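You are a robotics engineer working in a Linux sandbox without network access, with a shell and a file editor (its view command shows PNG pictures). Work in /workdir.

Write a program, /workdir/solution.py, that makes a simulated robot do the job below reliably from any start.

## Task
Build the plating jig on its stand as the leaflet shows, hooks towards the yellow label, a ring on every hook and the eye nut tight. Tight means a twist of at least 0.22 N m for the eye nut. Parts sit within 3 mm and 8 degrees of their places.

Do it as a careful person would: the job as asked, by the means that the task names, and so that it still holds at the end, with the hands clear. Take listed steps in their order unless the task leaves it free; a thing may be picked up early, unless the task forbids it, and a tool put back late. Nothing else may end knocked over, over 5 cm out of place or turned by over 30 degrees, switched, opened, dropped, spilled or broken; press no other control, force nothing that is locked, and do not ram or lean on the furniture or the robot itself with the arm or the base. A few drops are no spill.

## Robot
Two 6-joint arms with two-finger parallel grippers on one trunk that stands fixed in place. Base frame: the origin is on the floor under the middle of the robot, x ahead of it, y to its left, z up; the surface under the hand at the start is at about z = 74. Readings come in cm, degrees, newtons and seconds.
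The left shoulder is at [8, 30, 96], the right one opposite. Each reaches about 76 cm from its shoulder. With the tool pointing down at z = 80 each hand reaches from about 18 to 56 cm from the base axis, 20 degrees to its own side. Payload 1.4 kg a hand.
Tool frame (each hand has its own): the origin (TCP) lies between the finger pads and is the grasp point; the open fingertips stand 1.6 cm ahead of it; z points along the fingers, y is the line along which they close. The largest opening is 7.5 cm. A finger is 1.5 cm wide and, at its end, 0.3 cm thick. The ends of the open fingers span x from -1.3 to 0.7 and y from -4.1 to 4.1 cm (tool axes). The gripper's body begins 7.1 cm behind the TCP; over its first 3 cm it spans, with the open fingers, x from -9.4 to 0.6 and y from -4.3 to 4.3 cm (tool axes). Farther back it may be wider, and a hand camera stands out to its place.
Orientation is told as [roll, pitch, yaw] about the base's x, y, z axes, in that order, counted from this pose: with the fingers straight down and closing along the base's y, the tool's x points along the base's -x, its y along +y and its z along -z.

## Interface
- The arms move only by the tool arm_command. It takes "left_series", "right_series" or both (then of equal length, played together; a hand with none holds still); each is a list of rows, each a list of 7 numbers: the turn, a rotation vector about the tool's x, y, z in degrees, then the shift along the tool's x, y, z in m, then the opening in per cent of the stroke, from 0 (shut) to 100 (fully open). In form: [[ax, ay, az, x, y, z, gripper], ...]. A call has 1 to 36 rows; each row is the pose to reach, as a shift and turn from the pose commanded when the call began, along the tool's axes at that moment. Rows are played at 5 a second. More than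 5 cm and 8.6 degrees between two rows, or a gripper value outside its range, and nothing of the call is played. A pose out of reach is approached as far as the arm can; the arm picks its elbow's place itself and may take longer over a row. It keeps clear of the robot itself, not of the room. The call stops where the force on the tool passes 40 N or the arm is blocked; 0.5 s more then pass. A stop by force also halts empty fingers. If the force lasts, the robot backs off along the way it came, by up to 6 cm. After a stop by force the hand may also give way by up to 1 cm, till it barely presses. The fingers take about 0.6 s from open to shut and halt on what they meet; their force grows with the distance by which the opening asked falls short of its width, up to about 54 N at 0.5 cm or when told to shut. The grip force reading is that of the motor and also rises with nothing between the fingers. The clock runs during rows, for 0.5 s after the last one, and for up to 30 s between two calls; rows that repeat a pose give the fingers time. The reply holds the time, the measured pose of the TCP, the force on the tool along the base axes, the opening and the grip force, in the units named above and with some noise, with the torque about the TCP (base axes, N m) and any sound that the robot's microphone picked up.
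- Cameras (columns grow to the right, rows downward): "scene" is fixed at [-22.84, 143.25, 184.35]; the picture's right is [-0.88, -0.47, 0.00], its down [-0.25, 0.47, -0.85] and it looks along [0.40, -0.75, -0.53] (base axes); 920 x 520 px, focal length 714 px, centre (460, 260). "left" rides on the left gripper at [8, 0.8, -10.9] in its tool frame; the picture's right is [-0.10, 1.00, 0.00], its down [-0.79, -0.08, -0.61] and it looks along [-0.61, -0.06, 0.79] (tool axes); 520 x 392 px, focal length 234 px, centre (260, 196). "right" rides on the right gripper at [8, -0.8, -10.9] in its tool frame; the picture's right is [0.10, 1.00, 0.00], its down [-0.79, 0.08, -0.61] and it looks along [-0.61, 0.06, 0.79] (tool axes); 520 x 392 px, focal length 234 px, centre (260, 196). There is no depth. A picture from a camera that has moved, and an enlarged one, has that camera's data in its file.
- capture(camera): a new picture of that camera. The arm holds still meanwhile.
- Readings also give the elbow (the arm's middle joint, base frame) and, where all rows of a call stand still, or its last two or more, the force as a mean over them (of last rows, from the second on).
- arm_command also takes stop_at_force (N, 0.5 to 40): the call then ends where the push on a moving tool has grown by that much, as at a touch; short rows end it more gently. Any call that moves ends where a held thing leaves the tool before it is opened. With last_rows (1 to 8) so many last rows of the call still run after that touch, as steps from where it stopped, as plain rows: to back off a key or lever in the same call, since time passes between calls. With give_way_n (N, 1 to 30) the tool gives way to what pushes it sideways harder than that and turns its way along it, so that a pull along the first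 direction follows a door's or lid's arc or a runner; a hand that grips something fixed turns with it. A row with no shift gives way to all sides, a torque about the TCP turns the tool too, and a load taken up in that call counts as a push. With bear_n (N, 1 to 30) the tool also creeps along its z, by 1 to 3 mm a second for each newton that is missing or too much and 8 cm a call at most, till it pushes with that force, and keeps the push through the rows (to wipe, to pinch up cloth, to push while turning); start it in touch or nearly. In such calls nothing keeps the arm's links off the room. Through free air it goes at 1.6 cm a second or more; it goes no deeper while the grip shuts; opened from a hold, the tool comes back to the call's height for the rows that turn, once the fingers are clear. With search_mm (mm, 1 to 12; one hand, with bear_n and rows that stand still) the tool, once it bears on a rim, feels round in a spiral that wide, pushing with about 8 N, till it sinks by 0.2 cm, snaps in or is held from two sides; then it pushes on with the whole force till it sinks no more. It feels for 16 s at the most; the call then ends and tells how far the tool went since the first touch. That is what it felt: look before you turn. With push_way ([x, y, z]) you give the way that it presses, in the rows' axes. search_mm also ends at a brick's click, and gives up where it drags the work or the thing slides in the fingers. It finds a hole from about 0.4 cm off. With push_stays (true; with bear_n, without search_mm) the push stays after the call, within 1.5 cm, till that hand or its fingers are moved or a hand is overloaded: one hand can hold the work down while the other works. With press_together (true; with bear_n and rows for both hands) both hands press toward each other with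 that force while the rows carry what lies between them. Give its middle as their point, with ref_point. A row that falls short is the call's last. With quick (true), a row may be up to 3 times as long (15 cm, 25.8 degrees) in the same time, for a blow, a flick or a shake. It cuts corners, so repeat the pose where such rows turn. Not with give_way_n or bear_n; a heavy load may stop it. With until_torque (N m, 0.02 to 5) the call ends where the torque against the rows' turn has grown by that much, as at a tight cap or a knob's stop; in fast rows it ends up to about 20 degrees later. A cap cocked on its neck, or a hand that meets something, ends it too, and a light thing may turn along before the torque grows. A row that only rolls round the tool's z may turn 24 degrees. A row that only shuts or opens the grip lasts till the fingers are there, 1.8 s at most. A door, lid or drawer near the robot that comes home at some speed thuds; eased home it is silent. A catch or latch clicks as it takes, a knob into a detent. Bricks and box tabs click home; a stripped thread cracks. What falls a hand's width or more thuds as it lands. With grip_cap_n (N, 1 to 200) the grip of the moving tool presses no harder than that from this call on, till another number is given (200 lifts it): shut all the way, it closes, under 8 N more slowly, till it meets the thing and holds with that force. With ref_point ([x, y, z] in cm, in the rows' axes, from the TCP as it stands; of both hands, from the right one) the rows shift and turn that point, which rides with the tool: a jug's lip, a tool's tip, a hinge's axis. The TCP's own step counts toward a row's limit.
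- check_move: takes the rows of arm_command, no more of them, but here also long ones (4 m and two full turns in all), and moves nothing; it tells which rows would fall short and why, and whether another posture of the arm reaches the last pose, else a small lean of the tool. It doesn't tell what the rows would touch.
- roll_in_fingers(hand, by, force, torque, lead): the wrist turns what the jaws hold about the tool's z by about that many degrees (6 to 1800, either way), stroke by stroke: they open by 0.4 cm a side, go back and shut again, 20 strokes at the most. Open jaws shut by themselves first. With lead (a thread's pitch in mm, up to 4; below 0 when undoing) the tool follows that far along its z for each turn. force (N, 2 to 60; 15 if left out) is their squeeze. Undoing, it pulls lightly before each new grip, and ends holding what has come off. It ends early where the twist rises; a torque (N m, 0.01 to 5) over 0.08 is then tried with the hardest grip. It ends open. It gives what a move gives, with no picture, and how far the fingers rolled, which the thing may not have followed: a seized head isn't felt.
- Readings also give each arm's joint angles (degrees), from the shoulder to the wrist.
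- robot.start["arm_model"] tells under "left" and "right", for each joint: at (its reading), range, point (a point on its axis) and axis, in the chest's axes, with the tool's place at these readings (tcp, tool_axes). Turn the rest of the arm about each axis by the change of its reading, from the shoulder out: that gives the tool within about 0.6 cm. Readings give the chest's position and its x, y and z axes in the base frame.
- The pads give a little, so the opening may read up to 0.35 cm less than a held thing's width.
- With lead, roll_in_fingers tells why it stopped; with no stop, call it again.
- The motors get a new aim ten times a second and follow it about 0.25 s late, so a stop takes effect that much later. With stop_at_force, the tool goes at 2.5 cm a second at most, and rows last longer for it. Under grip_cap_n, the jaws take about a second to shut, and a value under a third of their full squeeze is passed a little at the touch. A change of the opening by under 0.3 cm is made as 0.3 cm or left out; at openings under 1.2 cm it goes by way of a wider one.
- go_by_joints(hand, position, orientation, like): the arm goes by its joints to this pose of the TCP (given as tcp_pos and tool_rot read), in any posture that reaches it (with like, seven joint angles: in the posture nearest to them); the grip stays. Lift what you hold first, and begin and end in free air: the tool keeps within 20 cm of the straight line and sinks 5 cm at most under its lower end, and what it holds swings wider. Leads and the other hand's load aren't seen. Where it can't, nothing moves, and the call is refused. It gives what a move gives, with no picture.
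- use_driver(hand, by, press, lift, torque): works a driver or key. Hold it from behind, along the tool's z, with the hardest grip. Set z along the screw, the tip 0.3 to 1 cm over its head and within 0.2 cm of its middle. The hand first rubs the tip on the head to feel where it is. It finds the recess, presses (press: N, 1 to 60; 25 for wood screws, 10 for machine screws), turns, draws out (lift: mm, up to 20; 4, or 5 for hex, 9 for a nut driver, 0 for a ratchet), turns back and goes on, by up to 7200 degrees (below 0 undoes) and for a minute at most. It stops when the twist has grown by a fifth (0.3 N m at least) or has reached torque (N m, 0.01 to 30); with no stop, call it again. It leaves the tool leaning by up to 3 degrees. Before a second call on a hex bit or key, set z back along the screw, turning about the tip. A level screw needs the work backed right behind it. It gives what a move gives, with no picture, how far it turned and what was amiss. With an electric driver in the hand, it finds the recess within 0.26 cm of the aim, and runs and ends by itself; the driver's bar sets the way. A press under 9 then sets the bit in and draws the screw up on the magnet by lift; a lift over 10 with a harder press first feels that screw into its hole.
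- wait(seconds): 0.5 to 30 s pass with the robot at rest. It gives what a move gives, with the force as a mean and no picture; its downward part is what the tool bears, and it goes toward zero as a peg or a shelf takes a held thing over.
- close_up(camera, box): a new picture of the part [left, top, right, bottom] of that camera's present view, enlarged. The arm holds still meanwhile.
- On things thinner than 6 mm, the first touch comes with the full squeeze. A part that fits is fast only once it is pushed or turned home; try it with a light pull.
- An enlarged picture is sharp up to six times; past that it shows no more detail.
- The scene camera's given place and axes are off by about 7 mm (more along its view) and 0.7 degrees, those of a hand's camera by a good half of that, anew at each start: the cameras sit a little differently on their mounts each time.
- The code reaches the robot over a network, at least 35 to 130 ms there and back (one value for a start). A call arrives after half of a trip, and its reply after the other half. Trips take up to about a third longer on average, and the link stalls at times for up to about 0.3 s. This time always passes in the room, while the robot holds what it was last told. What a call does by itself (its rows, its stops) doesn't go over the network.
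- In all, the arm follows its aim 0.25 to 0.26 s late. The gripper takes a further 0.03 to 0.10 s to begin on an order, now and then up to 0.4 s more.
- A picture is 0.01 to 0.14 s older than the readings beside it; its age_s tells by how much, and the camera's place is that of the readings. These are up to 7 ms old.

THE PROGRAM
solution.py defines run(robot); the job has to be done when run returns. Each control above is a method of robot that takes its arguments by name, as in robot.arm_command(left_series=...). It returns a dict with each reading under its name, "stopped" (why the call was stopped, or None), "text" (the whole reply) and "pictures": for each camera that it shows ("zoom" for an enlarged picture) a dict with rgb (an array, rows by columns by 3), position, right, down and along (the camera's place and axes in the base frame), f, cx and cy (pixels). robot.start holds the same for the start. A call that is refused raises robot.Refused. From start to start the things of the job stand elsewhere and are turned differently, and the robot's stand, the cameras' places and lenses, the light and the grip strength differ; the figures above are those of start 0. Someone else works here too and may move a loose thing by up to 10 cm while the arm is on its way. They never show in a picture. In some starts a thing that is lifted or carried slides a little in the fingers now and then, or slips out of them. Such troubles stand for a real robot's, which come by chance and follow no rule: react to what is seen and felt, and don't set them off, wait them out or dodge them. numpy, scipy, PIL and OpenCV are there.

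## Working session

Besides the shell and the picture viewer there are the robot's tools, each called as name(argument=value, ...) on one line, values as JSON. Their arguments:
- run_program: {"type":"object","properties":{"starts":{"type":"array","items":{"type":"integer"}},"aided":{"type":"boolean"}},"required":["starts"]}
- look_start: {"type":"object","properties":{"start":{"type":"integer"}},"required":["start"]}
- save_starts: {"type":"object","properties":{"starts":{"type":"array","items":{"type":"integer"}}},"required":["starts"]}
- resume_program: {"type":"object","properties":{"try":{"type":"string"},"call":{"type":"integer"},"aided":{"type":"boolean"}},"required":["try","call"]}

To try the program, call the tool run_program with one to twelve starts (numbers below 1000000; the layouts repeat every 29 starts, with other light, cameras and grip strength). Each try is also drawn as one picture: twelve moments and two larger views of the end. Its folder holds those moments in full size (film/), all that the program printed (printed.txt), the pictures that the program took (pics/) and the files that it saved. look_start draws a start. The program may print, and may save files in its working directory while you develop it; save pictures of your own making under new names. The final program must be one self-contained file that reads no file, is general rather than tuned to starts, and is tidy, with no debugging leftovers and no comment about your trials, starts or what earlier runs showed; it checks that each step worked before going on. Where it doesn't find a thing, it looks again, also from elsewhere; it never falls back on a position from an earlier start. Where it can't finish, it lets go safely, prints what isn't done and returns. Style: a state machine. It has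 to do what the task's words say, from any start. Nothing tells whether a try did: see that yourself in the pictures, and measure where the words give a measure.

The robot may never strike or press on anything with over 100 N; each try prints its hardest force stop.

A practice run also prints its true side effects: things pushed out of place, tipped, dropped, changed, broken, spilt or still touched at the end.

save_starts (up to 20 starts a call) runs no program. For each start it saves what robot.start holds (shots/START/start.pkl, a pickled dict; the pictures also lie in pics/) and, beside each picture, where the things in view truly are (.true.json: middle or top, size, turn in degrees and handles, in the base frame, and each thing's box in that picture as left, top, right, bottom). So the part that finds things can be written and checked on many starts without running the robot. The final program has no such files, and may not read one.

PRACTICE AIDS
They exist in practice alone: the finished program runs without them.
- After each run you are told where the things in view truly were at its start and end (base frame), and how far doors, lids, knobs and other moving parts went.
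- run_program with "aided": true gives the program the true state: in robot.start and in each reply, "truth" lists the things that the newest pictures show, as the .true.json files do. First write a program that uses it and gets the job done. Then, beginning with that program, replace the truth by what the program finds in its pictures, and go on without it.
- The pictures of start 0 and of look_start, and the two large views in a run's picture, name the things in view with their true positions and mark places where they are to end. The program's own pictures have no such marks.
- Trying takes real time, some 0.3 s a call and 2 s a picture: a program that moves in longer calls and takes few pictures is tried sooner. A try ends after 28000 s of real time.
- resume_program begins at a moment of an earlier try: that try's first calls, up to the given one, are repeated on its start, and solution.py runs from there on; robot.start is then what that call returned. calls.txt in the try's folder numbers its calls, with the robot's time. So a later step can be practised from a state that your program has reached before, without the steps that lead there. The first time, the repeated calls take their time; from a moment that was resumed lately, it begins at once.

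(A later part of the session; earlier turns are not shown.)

run_program(starts=[130,131,132,133,134,135,136,137,138,139,140,141])

```text
start 130: the program ran to its end; ended at 637 s after 359 calls; force stops 0; side effects: none; picture: runs/022_start130/film.png
truly, at the start (base frame, cm): spacer tube middle [36.0, 31.5, 77.0], turned 58.0 degrees; hook bar middle [24.9, 27.5, 74.8], turned -109.0 degrees; large ring middle [31.4, -3.7, 77.4], turned -90.0 degrees; large ring middle [35.2, -3.7, 77.4], turned -90.0 degrees; large ring middle [39.4, -3.7, 77.4], turned -90.0 degrees; large ring middle [44.0, -3.7, 77.4], turned -90.0 degrees; spacer tube middle [43.7, 4.7, 77.0], turned -9.0 degrees; hook bar middle [37.4, 49.6, 74.8], turned -89.0 degrees; triangle ring middle [31.2, -11.5, 77.1], turned -90.0 degrees; triangle ring middle [35.4, -11.5, 77.1], turned -90.0 degrees; triangle ring middle [39.6, -11.5, 77.1], turned -90.0 degrees; triangle ring middle [43.8, -11.5, 77.1], turned -90.0 degrees; spacer tube middle [55.1, 17.5, 77.0], turned -171.0 degrees; hook bar middle [49.6, 42.5, 74.8], turned 111.0 degrees; small ring middle [31.0, -19.3, 76.7], turned -90.0 degrees; small ring middle [35.2, -19.3, 76.7], turned -90.0 degrees
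truly, at the end (base frame, cm): spacer tube middle [44.4, 18.5, 86.2], turned 4.0 degrees; hook bar middle [43.4, 18.6, 82.4], turned -93.0 degrees; large ring middle [41.3, 6.7, 80.2], turned -94.0 degrees; large ring middle [42.8, 30.6, 80.1], turned 89.0 degrees; large ring middle [42.3, 22.7, 80.1], turned 86.0 degrees; large ring middle [41.8, 14.7, 80.2], turned -94.0 degrees; spacer tube middle [44.5, 18.4, 78.6], turned 3.0 degrees; hook bar middle [40.8, 48.8, 75.4], turned 178.0 degrees; triangle ring middle [31.2, -11.5, 77.1], turned -90.0 degrees; triangle ring middle [35.4, -11.5, 77.1], turned -90.0 degrees; triangle ring middle [39.6, -11.5, 77.1], turned -90.0 degrees; triangle ring middle [43.8, -11.5, 77.1], turned -90.0 degrees; spacer tube middle [55.1, 17.5, 77.0], turned -171.0 degrees; hook bar middle [45.7, 47.7, 74.8], turned -93.0 degrees; small ring middle [31.0, -19.3, 76.7], turned -90.0 degrees; small ring middle [35.2, -19.3, 76.7], turned -90.0 degrees
[97s] bring: the bar slipped out
[125s] bring: the bar slipped out
[481s] reach: the bar is not as it was seen
[536s] grasp: the bar is not between the fingers
[551s] grasp: the bar is not between the fingers
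[565s] grasp: the bar is not between the fingers
[570s] reach: the bar is not as it was seen
[580s] grasp: the bar is not between the fingers
[591s] grasp: the bar is not between the fingers
[602s] grasp: the bar is not between the fingers
[616s] grasp: the bar is not between the fingers
[637s] Not done: 2 x bar, 1 x tube, 1 x washer, 1 x nut

start 131: the program ran to its end; ended at 1426 s after 723 calls; force stops 0; side effects: none; picture: runs/022_start131/film.png
truly, at the start (base frame, cm): spacer tube middle [35.3, 34.0, 77.0], turned -108.0 degrees; hook bar middle [25.4, 46.2, 74.8], turned 87.0 degrees; large ring middle [36.4, 1.3, 77.4], turned -90.0 degrees; large ring middle [40.2, 1.3, 77.4], turned -90.0 degrees; large ring middle [44.4, 1.3, 77.4], turned -90.0 degrees; large ring middle [49.0, 1.3, 77.4], turned -90.0 degrees; spacer tube middle [23.1, 25.3, 77.0], turned -18.0 degrees; hook bar middle [45.9, 57.3, 74.8], turned -79.0 degrees; triangle ring middle [36.2, -6.5, 77.1], turned -90.0 degrees; triangle ring middle [40.4, -6.5, 77.1], turned -90.0 degrees; triangle ring middle [44.6, -6.5, 77.1], turned -90.0 degrees; triangle ring middle [48.8, -6.5, 77.1], turned -90.0 degrees; spacer tube middle [41.5, 35.7, 77.0], turned 107.0 degrees; hook bar middle [60.5, 44.7, 74.8], turned 110.0 degrees; small ring middle [36.0, -14.3, 76.7], turned -90.0 degrees; small ring middle [40.2, -14.3, 76.7], turned -90.0 degrees
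truly, at the end (base frame, cm): spacer tube middle [49.5, 23.6, 78.6], turned -172.0 degrees; hook bar middle [48.4, 23.6, 90.0], turned -92.0 degrees; large ring middle [46.9, 11.6, 80.1], turned -73.0 degrees; large ring middle [47.0, 27.6, 80.1], turned 77.0 degrees; large ring middle [47.1, 19.5, 80.1], turned 179.0 degrees; spacer tube middle [49.4, 23.5, 93.8], turned 76.0 degrees; hook bar middle [48.4, 23.6, 82.4], turned -91.0 degrees; triangle ring middle [47.3, 35.6, 88.1], turned 95.0 degrees; triangle ring middle [47.2, 27.7, 88.1], turned -90.0 degrees; triangle ring middle [46.8, 19.6, 88.1], turned -89.0 degrees; triangle ring middle [46.4, 11.2, 87.5], turned -92.0 degrees; spacer tube middle [49.5, 23.5, 86.2], turned 49.0 degrees; hook bar middle [48.4, 23.6, 97.6], turned -96.0 degrees; small ring middle [48.3, 35.7, 95.9], turned -98.0 degrees; small ring middle [47.4, 27.8, 95.9], turned 85.0 degrees; small ring middle [45.6, 11.9, 96.0], turned -98.0 degrees
[1098s] anchoring the left arm: a move was refused: it found no way there; nothing moved
[1102s] grasp: the fingers did not get round the washer
[1426s] The jig is built.

start 132: the program ran to its end; ended at 1568 s after 805 calls; force stops 0; side effects: none; picture: runs/022_start132/film.png
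truly, at the start (base frame, cm): spacer tube middle [37.8, 5.9, 77.0], turned -139.0 degrees; hook bar middle [41.4, 33.8, 74.8], turned 104.0 degrees; large ring middle [46.4, -18.7, 77.4], turned -90.0 degrees; large ring middle [54.4, -18.7, 77.4], turned -90.0 degrees; large ring middle [59.0, -18.7, 77.4], turned -90.0 degrees; spacer tube middle [51.2, 7.3, 77.0], turned 135.0 degrees; hook bar middle [51.6, 29.2, 74.8], turned -90.0 degrees; triangle ring middle [46.2, -26.5, 77.1], turned -90.0 degrees; triangle ring middle [50.4, -26.5, 77.1], turned -90.0 degrees; triangle ring middle [54.6, -26.5, 77.1], turned -90.0 degrees; triangle ring middle [58.8, -26.5, 77.1], turned -90.0 degrees; spacer tube middle [38.5, 13.2, 77.0], turned 39.0 degrees; hook bar middle [71.2, 20.8, 74.8], turned -19.0 degrees; small ring middle [46.0, -34.3, 76.7], turned -90.0 degrees; small ring middle [50.2, -34.3, 76.7], turned -90.0 degrees; small ring middle [54.4, -34.3, 76.7], turned -90.0 degrees
truly, at the end (base frame, cm): spacer tube middle [59.5, 3.4, 78.6], turned -139.0 degrees; hook bar middle [58.3, 3.5, 90.0], turned -91.0 degrees; large ring middle [57.3, 15.5, 80.1], turned -84.0 degrees; large ring middle [57.3, 7.5, 80.2], turned -90.0 degrees; large ring middle [56.5, -8.5, 80.2], turned -88.0 degrees; large ring middle [57.1, -0.4, 80.2], turned -92.0 degrees; spacer tube middle [59.5, 3.4, 93.8], turned 176.0 degrees; hook bar middle [58.4, 3.5, 82.4], turned -91.0 degrees; triangle ring middle [57.1, 15.1, 87.5], turned 90.0 degrees; triangle ring middle [56.6, -8.8, 87.5], turned 92.0 degrees; triangle ring middle [57.0, -0.5, 88.1], turned -91.0 degrees; triangle ring middle [56.9, 7.1, 87.5], turned -89.0 degrees; spacer tube middle [59.4, 3.5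, 86.2], turned 113.0 degrees; hook bar middle [58.4, 3.4, 97.6], turned -86.0 degrees; small ring middle [57.7, -8.6, 96.0], turned -82.0 degrees; small ring middle [57.3, -0.7, 95.9], turned 91.0 degrees
[417s] reach: the bar does not show before the hand
[566s] reach: the triangle ring does not show before the hand
[623s] grasp: the triangle ring is not between the fingers
[822s] bring: the bar slipped out
[880s] bring: the bar slipped out
[914s] bring: there is no free way
[924s] bring: there is no free way
[934s] bring: there is no free way
[1015s] reach: the small ring is not as it was seen
[1069s] backing out: a pose is out of reach
[1568s] The jig is built.

start 133: the program ran to its end; ended at 1372 s after 695 calls; force stops 0; side effects: none; picture: runs/022_start133/film.png
truly, at the start (base frame, cm): spacer tube middle [62.0, 25.3, 77.0], turned 76.0 degrees; hook bar middle [30.6, 41.2, 74.8], turned -83.0 degrees; large ring middle [36.4, -8.7, 77.4], turned -90.0 degrees; large ring middle [40.2, -8.7, 77.4], turned -90.0 degrees; large ring middle [44.4, -8.7, 77.4], turned -90.0 degrees; large ring middle [49.0, -8.7, 77.4], turned -90.0 degrees; spacer tube middle [31.9, 7.7, 77.0], turned -12.0 degrees; hook bar middle [43.3, 41.1, 74.8], turned 104.0 degrees; triangle ring middle [36.2, -16.5, 77.1], turned -90.0 degrees; triangle ring middle [40.4, -16.5, 77.1], turned -90.0 degrees; triangle ring middle [44.6, -16.5, 77.1], turned -90.0 degrees; triangle ring middle [48.8, -16.5, 77.1], turned -90.0 degrees; spacer tube middle [33.7, 17.5, 77.0], turned -59.0 degrees; hook bar middle [60.4, 45.3, 74.8], turned 95.0 degrees; small ring middle [36.0, -24.3, 76.7], turned -90.0 degrees; small ring middle [40.2, -24.3, 76.7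], turned -90.0 degrees
truly, at the end (base frame, cm): hook bar middle [48.3, 13.5, 90.0], turned -92.0 degrees; spacer tube middle [49.5, 13.6, 86.2], turned 78.0 degrees; hook bar middle [48.3, 13.5, 82.4], turned -91.0 degrees; triangle ring middle [46.9, 25.3, 87.5], turned 91.0 degrees; triangle ring middle [47.0, 17.7, 88.1], turned -89.0 degrees; triangle ring middle [46.6, 1.2, 87.5], turned -91.0 degrees; triangle ring middle [46.8, 9.6, 88.1], turned -91.0 degrees; spacer tube middle [49.5, 13.5, 93.8], turned 21.0 degrees; hook bar middle [48.4, 13.6, 97.6], turned -95.0 degrees; small ring middle [48.0, 25.6, 95.9], turned -130.0 degrees; small ring middle [47.2, 17.7, 96.0], turned -95.0 degrees; small ring middle [46.6, 9.7, 96.0], turned -96.0 degrees; eye nut middle [49.5, 13.5, 101.5], turned -150.0 degrees
[1068s] thread: the nut does not go down the post
[1372s] The jig is built.

start 134: the program ran to its end; ended at 1561 s after 801 calls; force stops 0; side effects: none; picture: runs/022_start134/film.png
truly, at the start (base frame, cm): spacer tube middle [45.5, -2.9, 77.0], turned 4.0 degrees; hook bar middle [36.8, 32.4, 74.8], turned -90.0 degrees; large ring middle [41.4, -13.7, 77.4], turned -90.0 degrees; large ring middle [45.2, -13.7, 77.4], turned -90.0 degrees; large ring middle [49.4, -13.7, 77.4], turned -90.0 degrees; large ring middle [54.0, -13.7, 77.4], turned -90.0 degrees; spacer tube middle [30.8, 37.8, 77.0], turned 22.0 degrees; hook bar middle [51.7, 41.9, 74.8], turned 94.0 degrees; triangle ring middle [41.2, -21.5, 77.1], turned -90.0 degrees; triangle ring middle [45.4, -21.5, 77.1], turned -90.0 degrees; triangle ring middle [49.6, -21.5, 77.1], turned -90.0 degrees; triangle ring middle [53.8, -21.5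, 77.1], turned -90.0 degrees; spacer tube middle [37.9, 1.3, 77.0], turned 119.0 degrees; hook bar middle [67.1, 31.9, 74.8], turned 60.0 degrees; small ring middle [41.0, -29.3, 76.7], turned -90.0 degrees; small ring middle [45.2, -29.3, 76.7], turned -90.0 degrees
truly, at the end (base frame, cm): spacer tube middle [54.4, 8.5, 86.2], turned 22.0 degrees; hook bar middle [53.4, 8.6, 82.4], turned -92.0 degrees; large ring middle [52.4, 20.6, 80.1], turned -91.0 degrees; large ring middle [52.1, 12.6, 80.1], turned -91.0 degrees; large ring middle [51.8, -3.4, 80.1], turned -91.0 degrees; large ring middle [51.9, 4.6, 80.1], turned -92.0 degrees; spacer tube middle [54.5, 8.5, 93.8], turned -61.0 degrees; hook bar middle [53.4, 8.5, 90.0], turned -91.0 degrees; triangle ring middle [52.7, 20.9, 87.5], turned -89.0 degrees; triangle ring middle [51.9, -3.8, 87.5], turned 92.0 degrees; triangle ring middle [52.1, 12.6, 88.1], turned -91.0 degrees; triangle ring middle [51.7, 4.6, 88.1], turned -87.0 degrees; spacer tube middle [54.5, 8.5, 78.6], turned -145.0 degrees; hook bar middle [53.3, 8.5, 97.6], turned -90.0 degrees; small ring middle [52.1, 12.5, 96.0], turned -90.0 degrees; small ring middle [51.9, -3.5, 96.0], turned -92.0 degrees
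[546s] reach: the triangle ring is not as it was seen
[573s] grasp: the triangle ring is not between the fingers
[584s] hang: a pose is out of reach
[584s] backing out: a pose is out of reach
[623s] backing out: a pose is out of reach
[710s] grasp: the triangle ring is not between the fingers
[1013s] grasp: the small ring is not between the fingers
[1134s] grasp: the washer is not between the fingers
[1190s] thread: the washer does not go down the post
[1561s] The jig is built.

start 135: the program ran to its end; ended at 1414 s after 675 calls; force stops 0; side effects: none; picture: runs/022_start135/film.png
truly, at the start (base frame, cm): spacer tube middle [33.7, 28.6, 77.0], turned -69.0 degrees; hook bar middle [30.9, 47.0, 74.8], turned -92.0 degrees; large ring middle [36.4, -3.7, 77.4], turned -90.0 degrees; large ring middle [40.2, -3.7, 77.4], turned -90.0 degrees; large ring middle [44.4, -3.7, 77.4], turned -90.0 degrees; large ring middle [49.0, -3.7, 77.4], turned -90.0 degrees; spacer tube middle [36.9, 21.8, 77.0], turned -63.0 degrees; hook bar middle [48.1, 43.5, 74.8], turned 78.0 degrees; triangle ring middle [36.2, -11.5, 77.1], turned -90.0 degrees; triangle ring middle [40.4, -11.5, 77.1], turned -90.0 degrees; triangle ring middle [44.6, -11.5, 77.1], turned -90.0 degrees; triangle ring middle [48.8, -11.5, 77.1], turned -90.0 degrees; spacer tube middle [30.2, -8.2, 77.0], turned -65.0 degrees; hook bar middle [72.3, 32.8, 74.8], turned -78.0 degrees; small ring middle [36.0, -19.3, 76.7], turned -90.0 degrees; small ring middle [40.2, -19.3, 76.7], turned -90.0 degrees
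truly, at the end (base frame, cm): spacer tube middle [49.4, 18.5, 93.8], turned -24.0 degrees; hook bar middle [48.4, 18.6, 90.0], turned -91.0 degrees; large ring middle [47.1, 6.5, 80.1], turned -91.0 degrees; large ring middle [47.1, 30.5, 80.2], turned 91.0 degrees; large ring middle [46.8, 14.5, 80.1], turned -91.0 degrees; large ring middle [46.9, 22.6, 80.1], turned -91.0 degrees; spacer tube middle [49.5, 18.5, 86.2], turned -99.0 degrees; hook bar middle [48.4, 18.6, 97.6], turned -95.0 degrees; triangle ring middle [46.8, 22.1, 87.5], turned 95.0 degrees; triangle ring middle [47.4, 30.6, 88.1], turned 91.0 degrees; triangle ring middle [47.0, 14.5, 88.1], turned -86.0 degrees; triangle ring middle [46.7, 6.1, 87.5], turned -84.0 degrees; spacer tube middle [49.5, 18.5, 78.6], turned 30.0 degrees; hook bar middle [48.4, 18.5, 82.4], turned -90.0 degrees; small ring middle [47.3, 22.6, 95.9], turned -94.0 degrees; small ring middle [48.2, 30.6, 96.0], turned -95.0 degrees
[522s] reach: the triangle ring does not show before the hand
[550s] grasp: the triangle ring is not between the fingers
[858s] reach: the small ring is not as it was seen
[971s] backing out: a pose is out of reach
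[1414s] The jig is built.

start 136: the program ran to its end; ended at 1100 s after 565 calls; force stops 0; side effects: none; picture: runs/022_start136/film.png
truly, at the start (base frame, cm): spacer tube middle [40.7, 4.0, 77.0], turned -80.0 degrees; hook bar middle [36.5, 40.0, 74.8], turned -79.0 degrees; large ring middle [46.4, -8.7, 77.4], turned -90.0 degrees; large ring middle [50.2, -8.7, 77.4], turned -90.0 degrees; large ring middle [54.4, -8.7, 77.4], turned -90.0 degrees; large ring middle [59.0, -8.7, 77.4], turned -90.0 degrees; spacer tube middle [46.9, 44.4, 77.0], turned 164.0 degrees; hook bar middle [59.5, 27.2, 74.8], turned 1.0 degrees; triangle ring middle [46.2, -16.5, 77.1], turned -90.0 degrees; triangle ring middle [50.4, -16.5, 77.1], turned -90.0 degrees; triangle ring middle [54.6, -16.5, 77.1], turned -90.0 degrees; triangle ring middle [58.8, -16.5, 77.1], turned -90.0 degrees; spacer tube middle [45.9, 2.2, 77.0], turned -1.0 degrees; hook bar middle [74.9, 47.5, 74.8], turned -65.0 degrees; small ring middle [46.0, -24.3, 76.7], turned -90.0 degrees; small ring middle [50.2, -24.3, 76.7], turned -90.0 degrees
truly, at the end (base frame, cm): spacer tube middle [59.5, 13.5, 78.6], turned -22.0 degrees; hook bar middle [58.4, 13.5, 97.6], turned -90.0 degrees; large ring middle [57.4, 25.5, 80.2], turned -91.0 degrees; large ring middle [56.9, 17.5, 80.2], turned -90.0 degrees; large ring middle [57.0, 1.4, 80.1], turned -90.0 degrees; large ring middle [57.0, 9.5, 80.1], turned -91.0 degrees; spacer tube middle [59.5, 13.5, 93.8], turned 146.0 degrees; hook bar middle [58.4, 13.6, 90.0], turned -90.0 degrees; triangle ring middle [56.9, 17.2, 87.5], turned 95.0 degrees; triangle ring middle [56.7, 1.1, 87.5], turned 96.0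 degrees; triangle ring middle [56.7, 9.6, 88.1], turned -87.0 degrees; triangle ring middle [56.9, 25.2, 87.5], turned 94.0 degrees; spacer tube middle [59.5, 13.5, 86.2], turned 63.0 degrees; hook bar middle [58.4, 13.5, 82.4], turned -91.0 degrees; small ring middle [57.1, 25.5, 96.0], turned 92.0 degrees; small ring middle [56.7, 1.5, 96.0], turned -93.0 degrees
[981s] seat: a pose is out of reach
[981s] backing out: a pose is out of reach
[981s] backing out: a pose is out of reach
[981s] backing out: a pose is out of reach
[989s] offer: there is no free way
[1005s] offer: there is no free way
[1017s] offer: there is no free way
[1031s] bring: there is no free way
[1039s] bring: there is no free way
[1044s] bring: there is no free way
[1048s] bring: there is no free way
[1053s] bring: there is no free way
[1059s] bring: there is no free way
[1064s] bring: there is no free way
[1069s] bring: there is no free way
[1074s] bring: there is no free way
[1079s] bring: there is no free way
[1100s] Not done: 1 x small ring, 1 x washer, 1 x nut

start 137: the program ran to its end; ended at 1491 s after 763 calls; force stops 0; side effects: none; picture: runs/022_start137/film.png
truly, at the start (base frame, cm): spacer tube middle [65.7, 30.2, 77.0], turned 52.0 degrees; hook bar middle [38.2, 48.2, 74.8], turned -78.0 degrees; large ring middle [41.4, -3.7, 77.4], turned -90.0 degrees; large ring middle [45.2, -3.7, 77.4], turned -90.0 degrees; large ring middle [49.4, -3.7, 77.4], turned -90.0 degrees; large ring middle [54.0, -3.7, 77.4], turned -90.0 degrees; spacer tube middle [30.7, 0.9, 77.0], turned 153.0 degrees; hook bar middle [48.1, 50.6, 74.8], turned -90.0 degrees; triangle ring middle [41.2, -11.5, 77.1], turned -90.0 degrees; triangle ring middle [45.4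, -11.5, 77.1], turned -90.0 degrees; triangle ring middle [49.6, -11.5, 77.1], turned -90.0 degrees; triangle ring middle [53.8, -11.5, 77.1], turned -90.0 degrees; spacer tube middle [40.8, 17.0, 77.0], turned -92.0 degrees; hook bar middle [56.7, 44.3, 74.8], turned -83.0 degrees; small ring middle [41.0, -19.3, 76.7], turned -90.0 degrees; small ring middle [45.2, -19.3, 76.7], turned -90.0 degrees
truly, at the end (base frame, cm): spacer tube middle [54.5, 18.5, 93.8], turned 75.0 degrees; hook bar middle [53.4, 18.6, 97.6], turned -97.0 degrees; large ring middle [51.9, 6.4, 80.1], turned -87.0 degrees; large ring middle [52.2, 30.4, 80.1], turned 91.0 degrees; large ring middle [52.3, 22.4, 80.2], turned -90.0 degrees; large ring middle [52.0, 14.4, 80.1], turned -91.0 degrees; spacer tube middle [54.5, 18.5, 78.6], turned -121.0 degrees; hook bar middle [53.4, 18.5, 82.4], turned -90.0 degrees; triangle ring middle [51.9, 22.2, 87.5], turned 91.0 degrees; triangle ring middle [51.7, 6.1, 87.5], turned 88.0 degrees; triangle ring middle [52.3, 30.3, 87.5], turned 89.0 degrees; triangle ring middle [52.1, 14.6, 88.1], turned -92.0 degrees; spacer tube middle [54.5, 18.5, 86.2], turned -30.0 degrees; hook bar middle [53.4, 18.6, 90.0], turned -91.0 degrees; small ring middle [53.3, 30.8, 96.0], turned -106.0 degrees; small ring middle [52.4, 22.8, 95.9], turned -99.0 degrees
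[170s] reach: the large ring is not as it was seen
[623s] grasp: the triangle ring is not between the fingers
[790s] reach: the small ring is not as it was seen
[920s] hang: a pose is out of reach
[1026s] backing out: a pose is out of reach
[1490s] The jig is built.

start 138: the program ran to its end; ended at 1078 s after 520 calls; force stops 0; side effects: none; picture: runs/022_start138/film.png
truly, at the start (base frame, cm): spacer tube middle [26.0, 14.9, 77.0], turned -107.0 degrees; hook bar middle [29.3, 58.2, 74.8], turned 92.0 degrees; large ring middle [36.4, 1.3, 77.4], turned -90.0 degrees; large ring middle [40.2, 1.3, 77.4], turned -90.0 degrees; large ring middle [44.4, 1.3, 77.4], turned -90.0 degrees; large ring middle [49.0, 1.3, 77.4], turned -90.0 degrees; spacer tube middle [32.8, 33.8, 77.0], turned -144.0 degrees; hook bar middle [38.1, 51.2, 74.8], turned 94.0 degrees; triangle ring middle [36.2, -6.5, 77.1], turned -90.0 degrees; triangle ring middle [40.4, -6.5, 77.1], turned -90.0 degrees; triangle ring middle [44.6, -6.5, 77.1], turned -90.0 degrees; triangle ring middle [48.8, -6.5, 77.1], turned -90.0 degrees; spacer tube middle [26.6, -9.4, 77.0], turned 71.0 degrees; hook bar middle [54.9, 52.6, 74.8], turned 143.0 degrees; small ring middle [36.0, -14.3, 76.7], turned -90.0 degrees; small ring middle [40.2, -14.3, 76.7], turned -90.0 degrees
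truly, at the end (base frame, cm): spacer tube middle [49.5, 23.5, 93.8], turned -1.0 degrees; hook bar middle [48.4, 23.5, 90.0], turned -90.0 degrees; large ring middle [46.8, 11.5, 80.2], turned -91.0 degrees; large ring middle [47.1, 35.5, 80.2], turned 89.0 degrees; large ring middle [47.0, 19.5, 80.2], turned -93.0 degrees; large ring middle [47.0, 27.5, 80.2], turned -90.0 degrees; spacer tube middle [49.5, 23.4, 86.2], turned -106.0 degrees; hook bar middle [48.4, 23.5, 82.4], turned -90.0 degrees; triangle ring middle [47.0, 27.1, 87.5], turned 94.0 degrees; triangle ring middle [47.0, 35.5, 88.1], turned 94.0 degrees; triangle ring middle [47.0, 19.5, 88.1], turned -82.0 degrees; triangle ring middle [46.8, 11.0, 87.5], turned -89.0 degrees; spacer tube middle [49.5, 23.4, 78.6], turned 174.0 degrees; hook bar middle [48.4, 23.5, 97.6], turned -90.0 degrees; small ring middle [47.1, 35.5, 96.0], turned -77.0 degrees; small ring middle [40.2, -14.3, 76.7], turned -90.0 degrees
[956s] seat: a pose is out of reach
[956s] backing out: a pose is out of reach
[956s] backing out: a pose is out of reach
[956s] backing out: a pose is out of reach
[958s] bring: there is no free way
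[964s] bring: there is no free way
[971s] bring: there is no free way
[977s] bring: there is no free way
[985s] bring: there is no free way
[991s] bring: there is no free way
[999s] bring: there is no free way
[1005s] bring: there is no free way
[1012s] bring: there is no free way
[1020s] bring: there is no free way
[1026s] bring: there is no free way
[1033s] bring: there is no free way
[1039s] bring: there is no free way
[1046s] bring: there is no free way
[1052s] bring: there is no free way
[1059s] bring: there is no free way
[1078s] Not done: 2 x small ring, 1 x washer, 1 x nut

start 139: the program ran to its end; ended at 1247 s after 669 calls; force stops 0; side effects: none; picture: runs/022_start139/film.png
truly, at the start (base frame, cm): spacer tube middle [38.8, -0.7, 77.0], turned -113.0 degrees; hook bar middle [32.8, 41.2, 74.8], turned -118.0 degrees; large ring middle [41.4, -13.7, 77.4], turned -90.0 degrees; large ring middle [45.2, -13.7, 77.4], turned -90.0 degrees; large ring middle [49.4, -13.7, 77.4], turned -90.0 degrees; large ring middle [54.0, -13.7, 77.4], turned -90.0 degrees; spacer tube middle [36.0, 8.7, 77.0], turned 92.0 degrees; hook bar middle [45.8, 38.4, 74.8], turned -92.0 degrees; triangle ring middle [41.2, -21.5, 77.1], turned -90.0 degrees; triangle ring middle [45.4, -21.5, 77.1], turned -90.0 degrees; triangle ring middle [49.6, -21.5, 77.1], turned -90.0 degrees; triangle ring middle [53.8, -21.5, 77.1], turned -90.0 degrees; spacer tube middle [60.1, 18.6, 77.0], turned 142.0 degrees; hook bar middle [75.6, 31.7, 74.8], turned -18.0 degrees; small ring middle [41.0, -29.3, 76.7], turned -90.0 degrees; small ring middle [45.2, -29.3, 76.7], turned -90.0 degrees
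truly, at the end (base frame, cm): spacer tube middle [54.5, 8.5, 86.2], turned -23.0 degrees; hook bar middle [53.4, 8.5, 82.4], turned -90.0 degrees; large ring middle [52.3, 20.5, 80.1], turned -91.0 degrees; large ring middle [51.8, 12.4, 80.1], turned -90.0 degrees; large ring middle [52.0, -3.5, 80.2], turned -91.0 degrees; large ring middle [51.9, 4.5, 80.1], turned -91.0 degrees; spacer tube middle [54.5, 8.5, 93.8], turned 146.0 degrees; hook bar middle [53.4, 8.6, 90.0], turned -95.0 degrees; triangle ring middle [52.2, 12.7, 88.1], turned -94.0 degrees; triangle ring middle [52.7, 21.0, 87.5], turned -96.0 degrees; triangle ring middle [50.7, -3.2, 88.1], turned -94.0 degrees; triangle ring middle [51.7, 4.7, 88.1], turned -95.0 degrees; spacer tube middle [54.5, 8.5, 78.6], turned 141.0 degrees; hook bar middle [53.4, 8.5, 97.6], turned -92.0 degrees; small ring middle [52.1, 12.5, 96.0], turned -91.0 degrees; small ring middle [52.3, 20.5, 95.9], turned -68.0 degrees
[755s] reach: the small ring is not as it was seen
[935s] reach: the nut is not as it was seen
[952s] thread: the nut does not show over the stud
[954s] thread: the nut does not show over the stud
[1247s] The jig is built.

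start 140: the program ran to its end; ended at 258 s after 149 calls; force stops 0; side effects: none; picture: runs/022_start140/film.png
truly, at the start (base frame, cm): spacer tube middle [34.6, 42.5, 77.0], turned -4.0 degrees; hook bar middle [43.9, 37.5, 74.8], turned -86.0 degrees; large ring middle [46.4, -13.7, 77.4], turned -90.0 degrees; large ring middle [50.2, -13.7, 77.4], turned -90.0 degrees; large ring middle [54.4, -13.7, 77.4], turned -90.0 degrees; large ring middle [59.0, -13.7, 77.4], turned -90.0 degrees; spacer tube middle [36.0, 26.8, 77.0], turned 144.0 degrees; hook bar middle [51.9, 35.1, 74.8], turned -89.0 degrees; triangle ring middle [46.2, -21.5, 77.1], turned -90.0 degrees; triangle ring middle [50.4, -21.5, 77.1], turned -90.0 degrees; triangle ring middle [54.6, -21.5, 77.1], turned -90.0 degrees; triangle ring middle [58.8, -21.5, 77.1], turned -90.0 degrees; spacer tube middle [44.2, 8.8, 77.0], turned -109.0 degrees; hook bar middle [77.5, 39.1, 74.8], turned -97.0 degrees; small ring middle [46.0, -29.3, 76.7], turned -90.0 degrees; small ring middle [50.2, -29.3, 76.7], turned -90.0 degrees
truly, at the end (base frame, cm): spacer tube middle [34.6, 42.5, 77.0], turned -4.0 degrees; hook bar middle [43.9, 37.5, 74.8], turned -86.0 degrees; large ring middle [46.4, -13.7, 77.4], turned -90.0 degrees; large ring middle [50.2, -13.7, 77.4], turned -90.0 degrees; large ring middle [54.4, -13.7, 77.4], turned -90.0 degrees; large ring middle [59.0, -13.7, 77.4], turned -90.0 degrees; hook bar middle [51.9, 35.1, 74.8], turned -89.0 degrees; triangle ring middle [46.2, -21.5, 77.1], turned -90.0 degrees; triangle ring middle [50.4, -21.5, 77.1], turned -90.0 degrees; triangle ring middle [54.6, -21.5, 77.1], turned -90.0 degrees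; triangle ring middle [58.8, -21.5, 77.1], turned -90.0 degrees; spacer tube middle [59.4, 8.5, 78.6], turned -66.0 degrees; hook bar middle [77.7, 41.6, 74.8], turned -109.0 degrees; small ring middle [46.0, -29.3, 76.7], turned -90.0 degrees; small ring middle [50.2, -29.3, 76.7], turned -90.0 degrees; small ring middle [54.4, -29.3, 76.7], turned -90.0 degrees
[131s] grasp: the bar is not between the fingers
[145s] grasp: the bar is not between the fingers
[159s] grasp: the bar is not between the fingers
[175s] grasp: the bar is not between the fingers
[189s] grasp: the bar is not between the fingers
[202s] grasp: the bar is not between the fingers
[216s] grasp: the bar is not between the fingers
[229s] grasp: the bar is not between the fingers
[244s] grasp: the bar is not between the fingers
[258s] Not done: 3 x bar, 2 x tube, 1 x washer, 1 x nut

start 141: the program ran to its end; ended at 458 s after 283 calls; force stops 0; side effects: none; picture: runs/022_start141/film.png
truly, at the start (base frame, cm): spacer tube middle [54.0, 39.3, 77.0], turned 128.0 degrees; hook bar middle [37.6, 51.2, 74.8], turned 90.0 degrees; large ring middle [41.4, -8.7, 77.4], turned -90.0 degrees; large ring middle [45.2, -8.7, 77.4], turned -90.0 degrees; large ring middle [49.4, -8.7, 77.4], turned -90.0 degrees; large ring middle [54.0, -8.7, 77.4], turned -90.0 degrees; spacer tube middle [29.9, 45.1, 77.0], turned 81.0 degrees; hook bar middle [46.4, 35.2, 74.8], turned -95.0 degrees; triangle ring middle [41.2, -16.5, 77.1], turned -90.0 degrees; triangle ring middle [45.4, -16.5, 77.1], turned -90.0 degrees; triangle ring middle [49.6, -16.5, 77.1], turned -90.0 degrees; triangle ring middle [53.8, -16.5, 77.1], turned -90.0 degrees; spacer tube middle [54.3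, -0.5, 77.0], turned 173.0 degrees; hook bar middle [65.4, 26.9, 74.8], turned -12.0 degrees; small ring middle [41.0, -24.3, 76.7], turned -90.0 degrees; small ring middle [45.2, -24.3, 76.7], turned -90.0 degrees
truly, at the end (base frame, cm): spacer tube middle [54.5, 13.5, 86.2], turned 165.0 degrees; hook bar middle [37.6, 51.2, 74.8], turned 90.0 degrees; large ring middle [52.2, 25.6, 80.1], turned -91.0 degrees; large ring middle [51.7, 1.5, 80.2], turned -90.0 degrees; large ring middle [52.2, 17.5, 80.2], turned -91.0 degrees; large ring middle [52.1, 9.5, 80.2], turned -91.0 degrees; spacer tube middle [29.9, 45.1, 77.0], turned 81.0 degrees; hook bar middle [53.3, 13.5, 82.4], turned -91.0 degrees; triangle ring middle [41.2, -16.5, 77.1], turned -90.0 degrees; triangle ring middle [45.4, -16.5, 77.1], turned -90.0 degrees; triangle ring middle [49.6, -16.5, 77.1], turned -90.0 degrees; triangle ring middle [53.8, -16.5, 77.1], turned -90.0 degrees; spacer tube middle [54.6, 13.5, 78.6], turned -169.0 degrees; hook bar middle [34.3, 11.9, 74.8], turned -74.0 degrees; small ring middle [41.0, -24.3, 76.7], turned -90.0 degrees; small ring middle [45.2, -24.3, 76.7], turned -90.0 degrees
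[147s] reach: the bar does not show before the hand
[428s] reach: the arm did not get there: out of its reach
[429s] reach: the arm did not get there: out of its reach
[431s] reach: the arm did not get there: out of its reach
[433s] reach: the arm did not get there: out of its reach
[434s] reach: the arm did not get there: out of its reach
[436s] reach: the arm did not get there: out of its reach
[438s] reach: the arm did not get there: out of its reach
[439s] reach: the arm did not get there: out of its reach
[441s] reach: the arm did not get there: out of its reach
[458s] Not done: 2 x bar, 1 x tube, 1 x washer, 1 x nut
```

```bash
cd /workdir; grep -n "plan\|!!\|STOPPED\|>>" runs/022_start130/log.txt | cut -c1-170
```

```text
51:[38s c28]   plan left tube [43.9   4.66 77.  ] z [ 0.85  0.04 -0.53] cost 0.00 w 2.8 to [44.46 18.66 78.59]
91:[80s c53]   plan left bar [38.6  49.86 74.  ] z [ 0.77  0.01 -0.64] cost 0.20 w 2.8 to [44.05 18.69 81.59]
104:[96s c62] STOPPED stopped in row 9 (left hand): the held thing left the tool; the commanded pose is now the measured one
106:[97s c63] !! bring: the bar slipped out
121:[106s c70]   plan left bar [42.61 44.71 75.33] z [ 0.8  -0.17 -0.57] cost 0.20 w 2.8 to [44.11 18.75 81.59]
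135:[123s c80] STOPPED stopped in row 9 (left hand): the held thing left the tool; the commanded pose is now the measured one
136:[123s c80]   >> heard: thud
138:[125s c81] !! bring: the bar slipped out
159:[132s c93]   plan left bar [25.47 27.14 74.  ] z [ 0. -0. -1.] cost 0.00 w 2.8 to [33.49 46.12 74.  ]
182:[159s c107]   plan left bar [33.43 45.96 74.  ] z [ 0.69 -0.33 -0.64] cost 0.20 w 2.8 to [43.83 18.63 81.59]
231:[211s c138]   plan right large ring [30.27 -3.57 77.34] z [-0.   -0.17 -0.98] cost 0.13 w 0.49 to [40.34  6.73 80.31]
275:[251s c162]   plan left large ring [34.59 -3.73 77.33] z [ 0.   -0.87 -0.5 ] cost 0.30 w 0.49 to [41.94 30.74 80.34]
330:[324s c194]   plan left large ring [38.92 -3.6  77.33] z [ 0.   -0.42 -0.91] cost 0.13 w 0.49 to [41.75 22.87 80.36]
376:[387s c221]   plan right large ring [43.16 -3.57 77.34] z [ 0.26 -0.   -0.97] cost 0.06 w 0.49 to [41.27 14.82 80.37]
419:[423s c244]   plan left tube [35.69 31.65 77.  ] z [ 0.5   0.68 -0.53] cost 0.00 w 2.8 to [43.82 18.66 86.29]
459:[471s c269]   plan left bar [47.14 41.61 75.44] z [ 0.25 -0.5  -0.83] cost 0.00 w 2.8 to [36.25 45.43 74.  ]
463:[481s c271] !! reach: the bar is not as it was seen
466:[481s c271]   plan left bar [48.02 42.68 74.61] z [ 0.21 -0.44 -0.87] cost 0.00 w 2.8 to [39.43 49.06 74.  ]
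491:[515s c287]   plan left bar [39.58 49.44 74.  ] z [ 0.73  0.04 -0.68] cost 0.20 w 2.8 to [43.77 18.52 89.3 ]
502:[536s c295] !! grasp: the bar is not between the fingers
507:[540s c297]   plan left bar [40.09 49.56 74.01] z [ 0.69 -0.02 -0.72] cost 0.20 w 2.8 to [43.76 18.54 89.3 ]
516:[551s c303] !! grasp: the bar is not between the fingers
521:[555s c305]   plan left bar [40.53 49.13 74.01] z [ 0.69 -0.02 -0.72] cost 0.20 w 2.8 to [43.79 18.58 89.3 ]
531:[565s c312] !! grasp: the bar is not between the fingers
536:[568s c314]   plan left bar [40.71 48.82 74.01] z [ 0.77 -0.01 -0.64] cost 0.20 w 2.8 to [43.8  18.59 89.3 ]
540:[570s c316] !! reach: the bar is not as it was seen
543:[570s c316]   plan left bar [41.99 48.66 74.01] z [ 0.73 -0.01 -0.68] cost 0.20 w 2.8 to [43.8  18.59 89.3 ]
553:[580s c323] !! grasp: the bar is not between the fingers
558:[584s c325]   plan left bar [43.6  48.96 74.01] z [ 0.77 -0.01 -0.64] cost 0.20 w 2.8 to [43.79 18.59 89.3 ]
567:[591s c331] !! grasp: the bar is not between the fingers
572:[595s c333]   plan left bar [44.64 48.74 74.04] z [ 0.73 -0.02 -0.68] cost 0.20 w 2.8 to [43.8  18.61 89.3 ]
581:[602s c339] !! grasp: the bar is not between the fingers
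586:[606s c341]   plan left bar [44.89 48.5  74.04] z [ 0.69 -0.02 -0.72] cost 0.20 w 2.8 to [43.81 18.62 89.3 ]
596:[616s c348] !! grasp: the bar is not between the fingers
619:[637s c359] !! Not done: 2 x bar, 1 x tube, 1 x washer, 1 x nut
```

View /workdir/runs/022_start130/film.png

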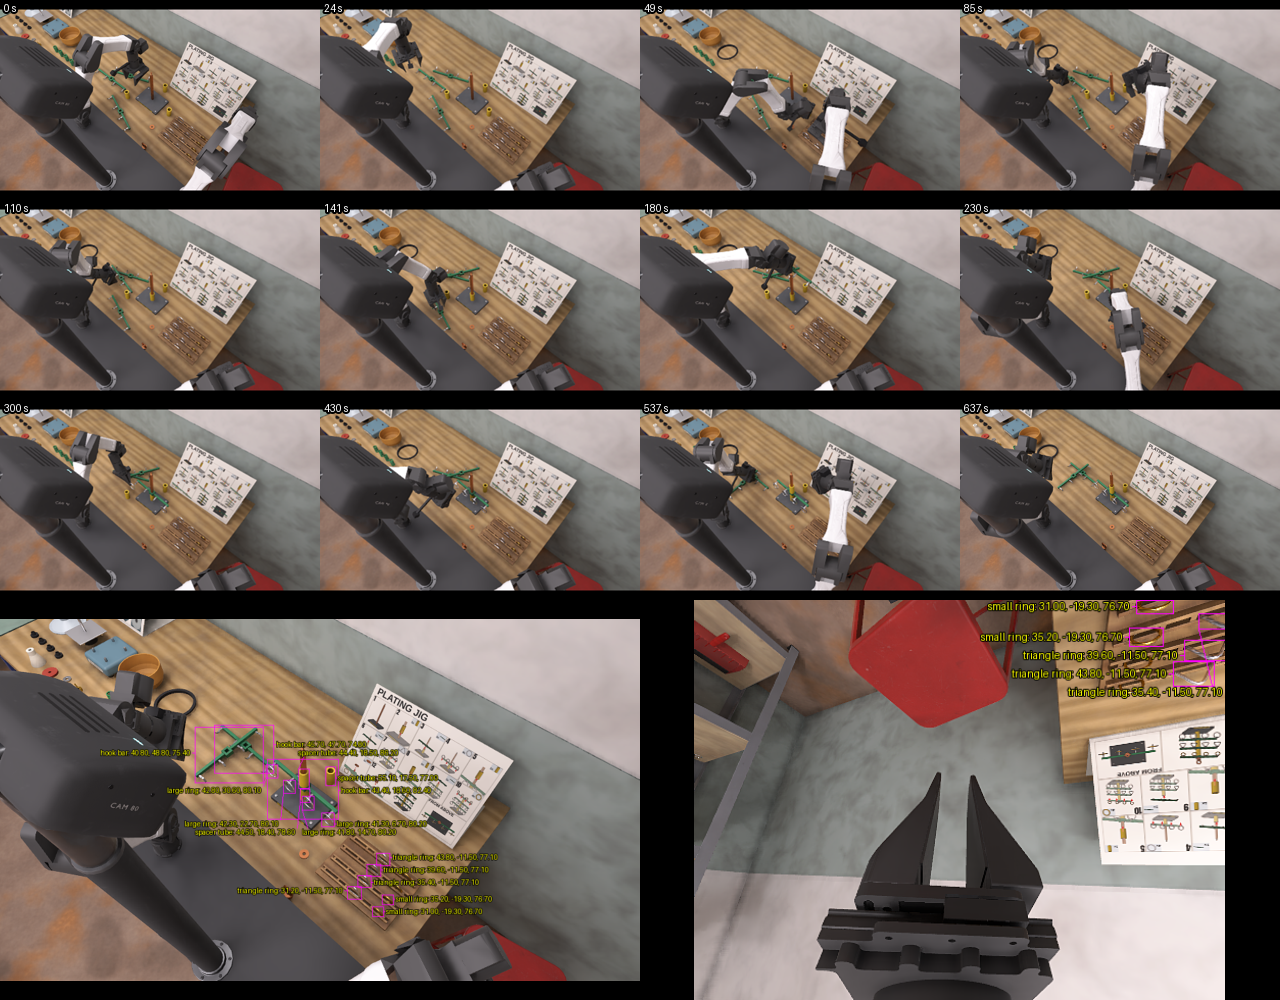

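```bash
cd /workdir; sed -n 91,160p runs/022_start130/log.txt | cut -c1-170; grep -c "slipped" runs/0*/log.txt | grep -v ":0"
```

```text
[80s c53]   plan left bar [38.6  49.86 74.  ] z [ 0.77  0.01 -0.64] cost 0.20 w 2.8 to [44.05 18.69 81.59]
[80s c53] == reach cpu 8
[85s c54]   mv l 17 at [33.33 49.98 78.29] miss [-0.05  0.17 -0.02] 0.3 F [-0.4, -3.0, 1.3] w 4.76 0.0
[85s c55]   p27 l f234 bar ok q0.97 n110 s2 [ 0.09  0.18  0.18  0.72 -0.02  0.74]
[85s c55] == grasp cpu 9
[87s c56]   mv l 5 at [35.4  49.74 76.73] miss [ 0.01 -0.01 -0.02] 0.2 F [-2.5, -0.7, 2.3] w 4.76 0.1
[87s c57]   p28 l f234 bar ok q0.96 n125 s1 [-0.06 -0.01  0.11  0.07 -0.01 -0.42]
[89s c58]   mv l 5 at [36.33 49.74 75.75] miss [-0.14 -0.05 -0.03] 0.3 F [-2.2, -1.4, 1.9] w 4.76 0.0
[91s c59]   grip (0, 4) 2.75 50.6
[91s c59] == lift cpu 9
[93s c60]   mv l 7 at [36.44 49.84 78.66] miss [ 0.01  0.02 -0.09] 0.4 F [-1.0, 0.4, -5.3] w 2.75 50.9
[93s c61]   p29 l f234 bar ok q0.82 n169 s3 [-0.26 -0.03  0.02 -0.18  1.33 -1.04]
[93s c61] == bring cpu 9
[96s c62] STOPPED stopped in row 9 (left hand): the held thing left the tool; the commanded pose is now the measured one
[97s c63]   grip (4.1, 3) 4.15 0.0
[97s c63] !! bring: the bar slipped out
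[97s c63] == recover cpu 9
[97s c63] == choose cpu 9
[97s c63] == search cpu 9
[103s c65]   mv r 19 at [ 18.75 -37.46 103.93] miss [-0.05  0.09  0.09] 0.3 F [1.6, 1.1, 1.7] w 7.51 0.0
[106s c67]   mv l 8 at [40.87 36.59 88.02] miss [ 0.14  0.01 -0.03] 0.3 F [-3.7, -0.1, -0.7] w 4.15 0.0
[106s c68]   p30 l f234 stand ok q0.98 n65 s9 [ 0.49 -0.25 -0.61  0.12  0.06 -0.35]
[106s c68]   p30 l f234 bar NO q0.00 n0 s0 [0. 0. 0. 0. 0. 0.]
[106s c68]   p30 l f234 bar ok q0.84 n109 s1 [ 0.1   0.09  0.02 -0.02 -0.06 -0.6 ]
[106s c68]   p30 l f234 tube NO q0.97 n30 s3 [ 0.46 -0.43 -0.07  0.01 -0.08  1.38]
[106s c68]   p30 l f234 tube NO q1.00 n34 s7 [ 0.02 -0.03  0.13  0.1  -0.73  0.28]
[106s c68]   p30 l f234 tube NO q1.00 n15 s1 [-0.24 -0.02  0.09 -0.02  0.03  1.11]
[106s c69]   p31 l f400 bar ok q0.82 n187 s13 [ 1.32  0.45 -1.55 -1.92  4.43 -0.53]
[106s c70]   p32 l f409 bar ok q0.85 n266 s4 [ 0.05 -1.82 -0.35  1.56 -5.54  1.26]
[106s c70] == choose cpu 10
[106s c70]   plan left bar [42.61 44.71 75.33] z [ 0.8  -0.17 -0.57] cost 0.20 w 2.8 to [44.11 18.75 81.59]
[106s c70] == reach cpu 11
[110s c71]   mv l 11 at [37.34 45.8  79.16] miss [ 0.03 -0.05  0.02] 0.4 F [0.4, -0.1, 1.8] w 4.83 0.2
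[110s c72]   p33 l f234 bar ok q0.83 n108 s2 [ 0.19  0.1  -0.28  1.13  1.44 -0.1 ]
[110s c72] == grasp cpu 11
[112s c73]   mv l 5 at [39.31 45.5  77.61] miss [ 0.06  0.04 -0.02] 0.3 F [-2.7, -0.9, 2.4] w 4.83 0.0
[112s c74]   p34 l f234 bar ok q0.78 n107 s1 [ 0.79 -0.26 -0.22 -0.07  1.14 -2.32]
[114s c75]   mv l 6 at [41.38 45.34 77.01] miss [0.3  0.23 0.38] 0.9 F [-3.4, -1.4, 5.3] w 4.83 0.0
[117s c76]   mv l 9 at [41.12 45.16 76.66] miss [0.05 0.04 0.  ] 0.2 F [-1.7, -1.8, 1.8] w 4.83 0.0
[118s c77]   grip (0, 4) 2.75 50.8
[118s c77] == lift cpu 11
[120s c78]   mv l 6 at [41.07 45.09 79.52] miss [-0.05 -0.06 -0.1 ] 0.6 F [-0.6, -0.1, -4.2] w 2.75 50.7
[120s c79]   p35 l f234 bar ok q0.83 n171 s3 [ 0.15 -0.05  0.23  0.1  -1.39 -0.39]
[120s c79] == bring cpu 11
[123s c80] STOPPED stopped in row 9 (left hand): the held thing left the tool; the commanded pose is now the measured one
[123s c80]   >> heard: thud
[125s c81]   grip (4.1, 3) 4.15 0.0
[125s c81] !! bring: the bar slipped out
[125s c81] == recover cpu 11
[125s c81] == choose cpu 11
[125s c81] == search cpu 12
[128s c83]   mv l 8 at [43.97 35.5  89.29] miss [ 0.03  0.05 -0.02] 0.3 F [-3.0, 0.4, -0.6] w 4.15 0.1
[128s c84]   p36 l f234 stand ok q1.00 n55 s1 [-0.16 -0.08 -0.14  0.05  0.18 -0.23]
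[128s c84]   p36 l f234 bar NO q0.00 n0 s0 [0. 0. 0. 0. 0. 0.]
[128s c84]   p36 l f234 bar ok q0.83 n117 s9 [ 0.61  0.37 -0.25 -0.22 -1.01  1.79]
[128s c84]   p36 l f234 tube NO q0.92 n38 s6 [ 0.1  -0.09  0.4   0.03 -0.15 -2.38]
[128s c84]   p36 l f234 tube NO q0.00 n8 s0 [0. 0. 0. 0. 0. 0.]
[128s c84]   p36 l f234 tube NO q0.00 n0 s0 [0. 0. 0. 0. 0. 0.]
[128s c85]   p37 l f362 bar ok q0.80 n186 s8 [ 0.84  0.53 -1.19 -0.73 -6.44 -2.55]
[132s c91]   mv l 6 at [35.14 34.71 90.35] miss [-0.03  0.01 -0.06] 0.1 F [0.5, -1.6, -1.0] w 4.15 0.0
[132s c92]   p43 l f234 stand ok q0.78 n160 s4 [ 0.4  -0.1   0.16  0.13 -0.57  0.04]
[132s c92]   p43 l f234 bar NO q1.00 n15 s2 [-0.45  0.03 -0.12 -0.05 -0.01 -0.03]
[132s c92]   p43 l f234 bar ok q0.80 n71 s10 [-0.44 -0.15 -0.18  0.92 -0.64  0.72]
[132s c92]   p43 l f234 tube NO q0.92 n24 s1 [ 0.24 -0.33 -0.21  0.03 -0.03  1.4 ]
[132s c92]   p43 l f234 tube NO q0.95 n20 s1 [-0.05 -0.03 -0.03  0.1  -0.47 -0.11]
[132s c92]   p43 l f234 tube NO q1.00 n30 s2 [-0.38  0.01  0.1   0.1   0.04  0.53]
[132s c93]   p44 l f757 bar ok q0.68 n162 s5 [-2.12  0.59  0.06  0.05  0.18  0.05]
[132s c93] == choose cpu 14
[132s c93]   plan left bar [25.47 27.14 74.  ] z [ 0. -0. -1.] cost 0.00 w 2.8 to [33.49 46.12 74.  ]
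[132s c93] == reach cpu 19
runs/020_start87/log.txt:1
runs/020_start88/log.txt:1
runs/022_start130/log.txt:2
runs/022_start132/log.txt:2
```

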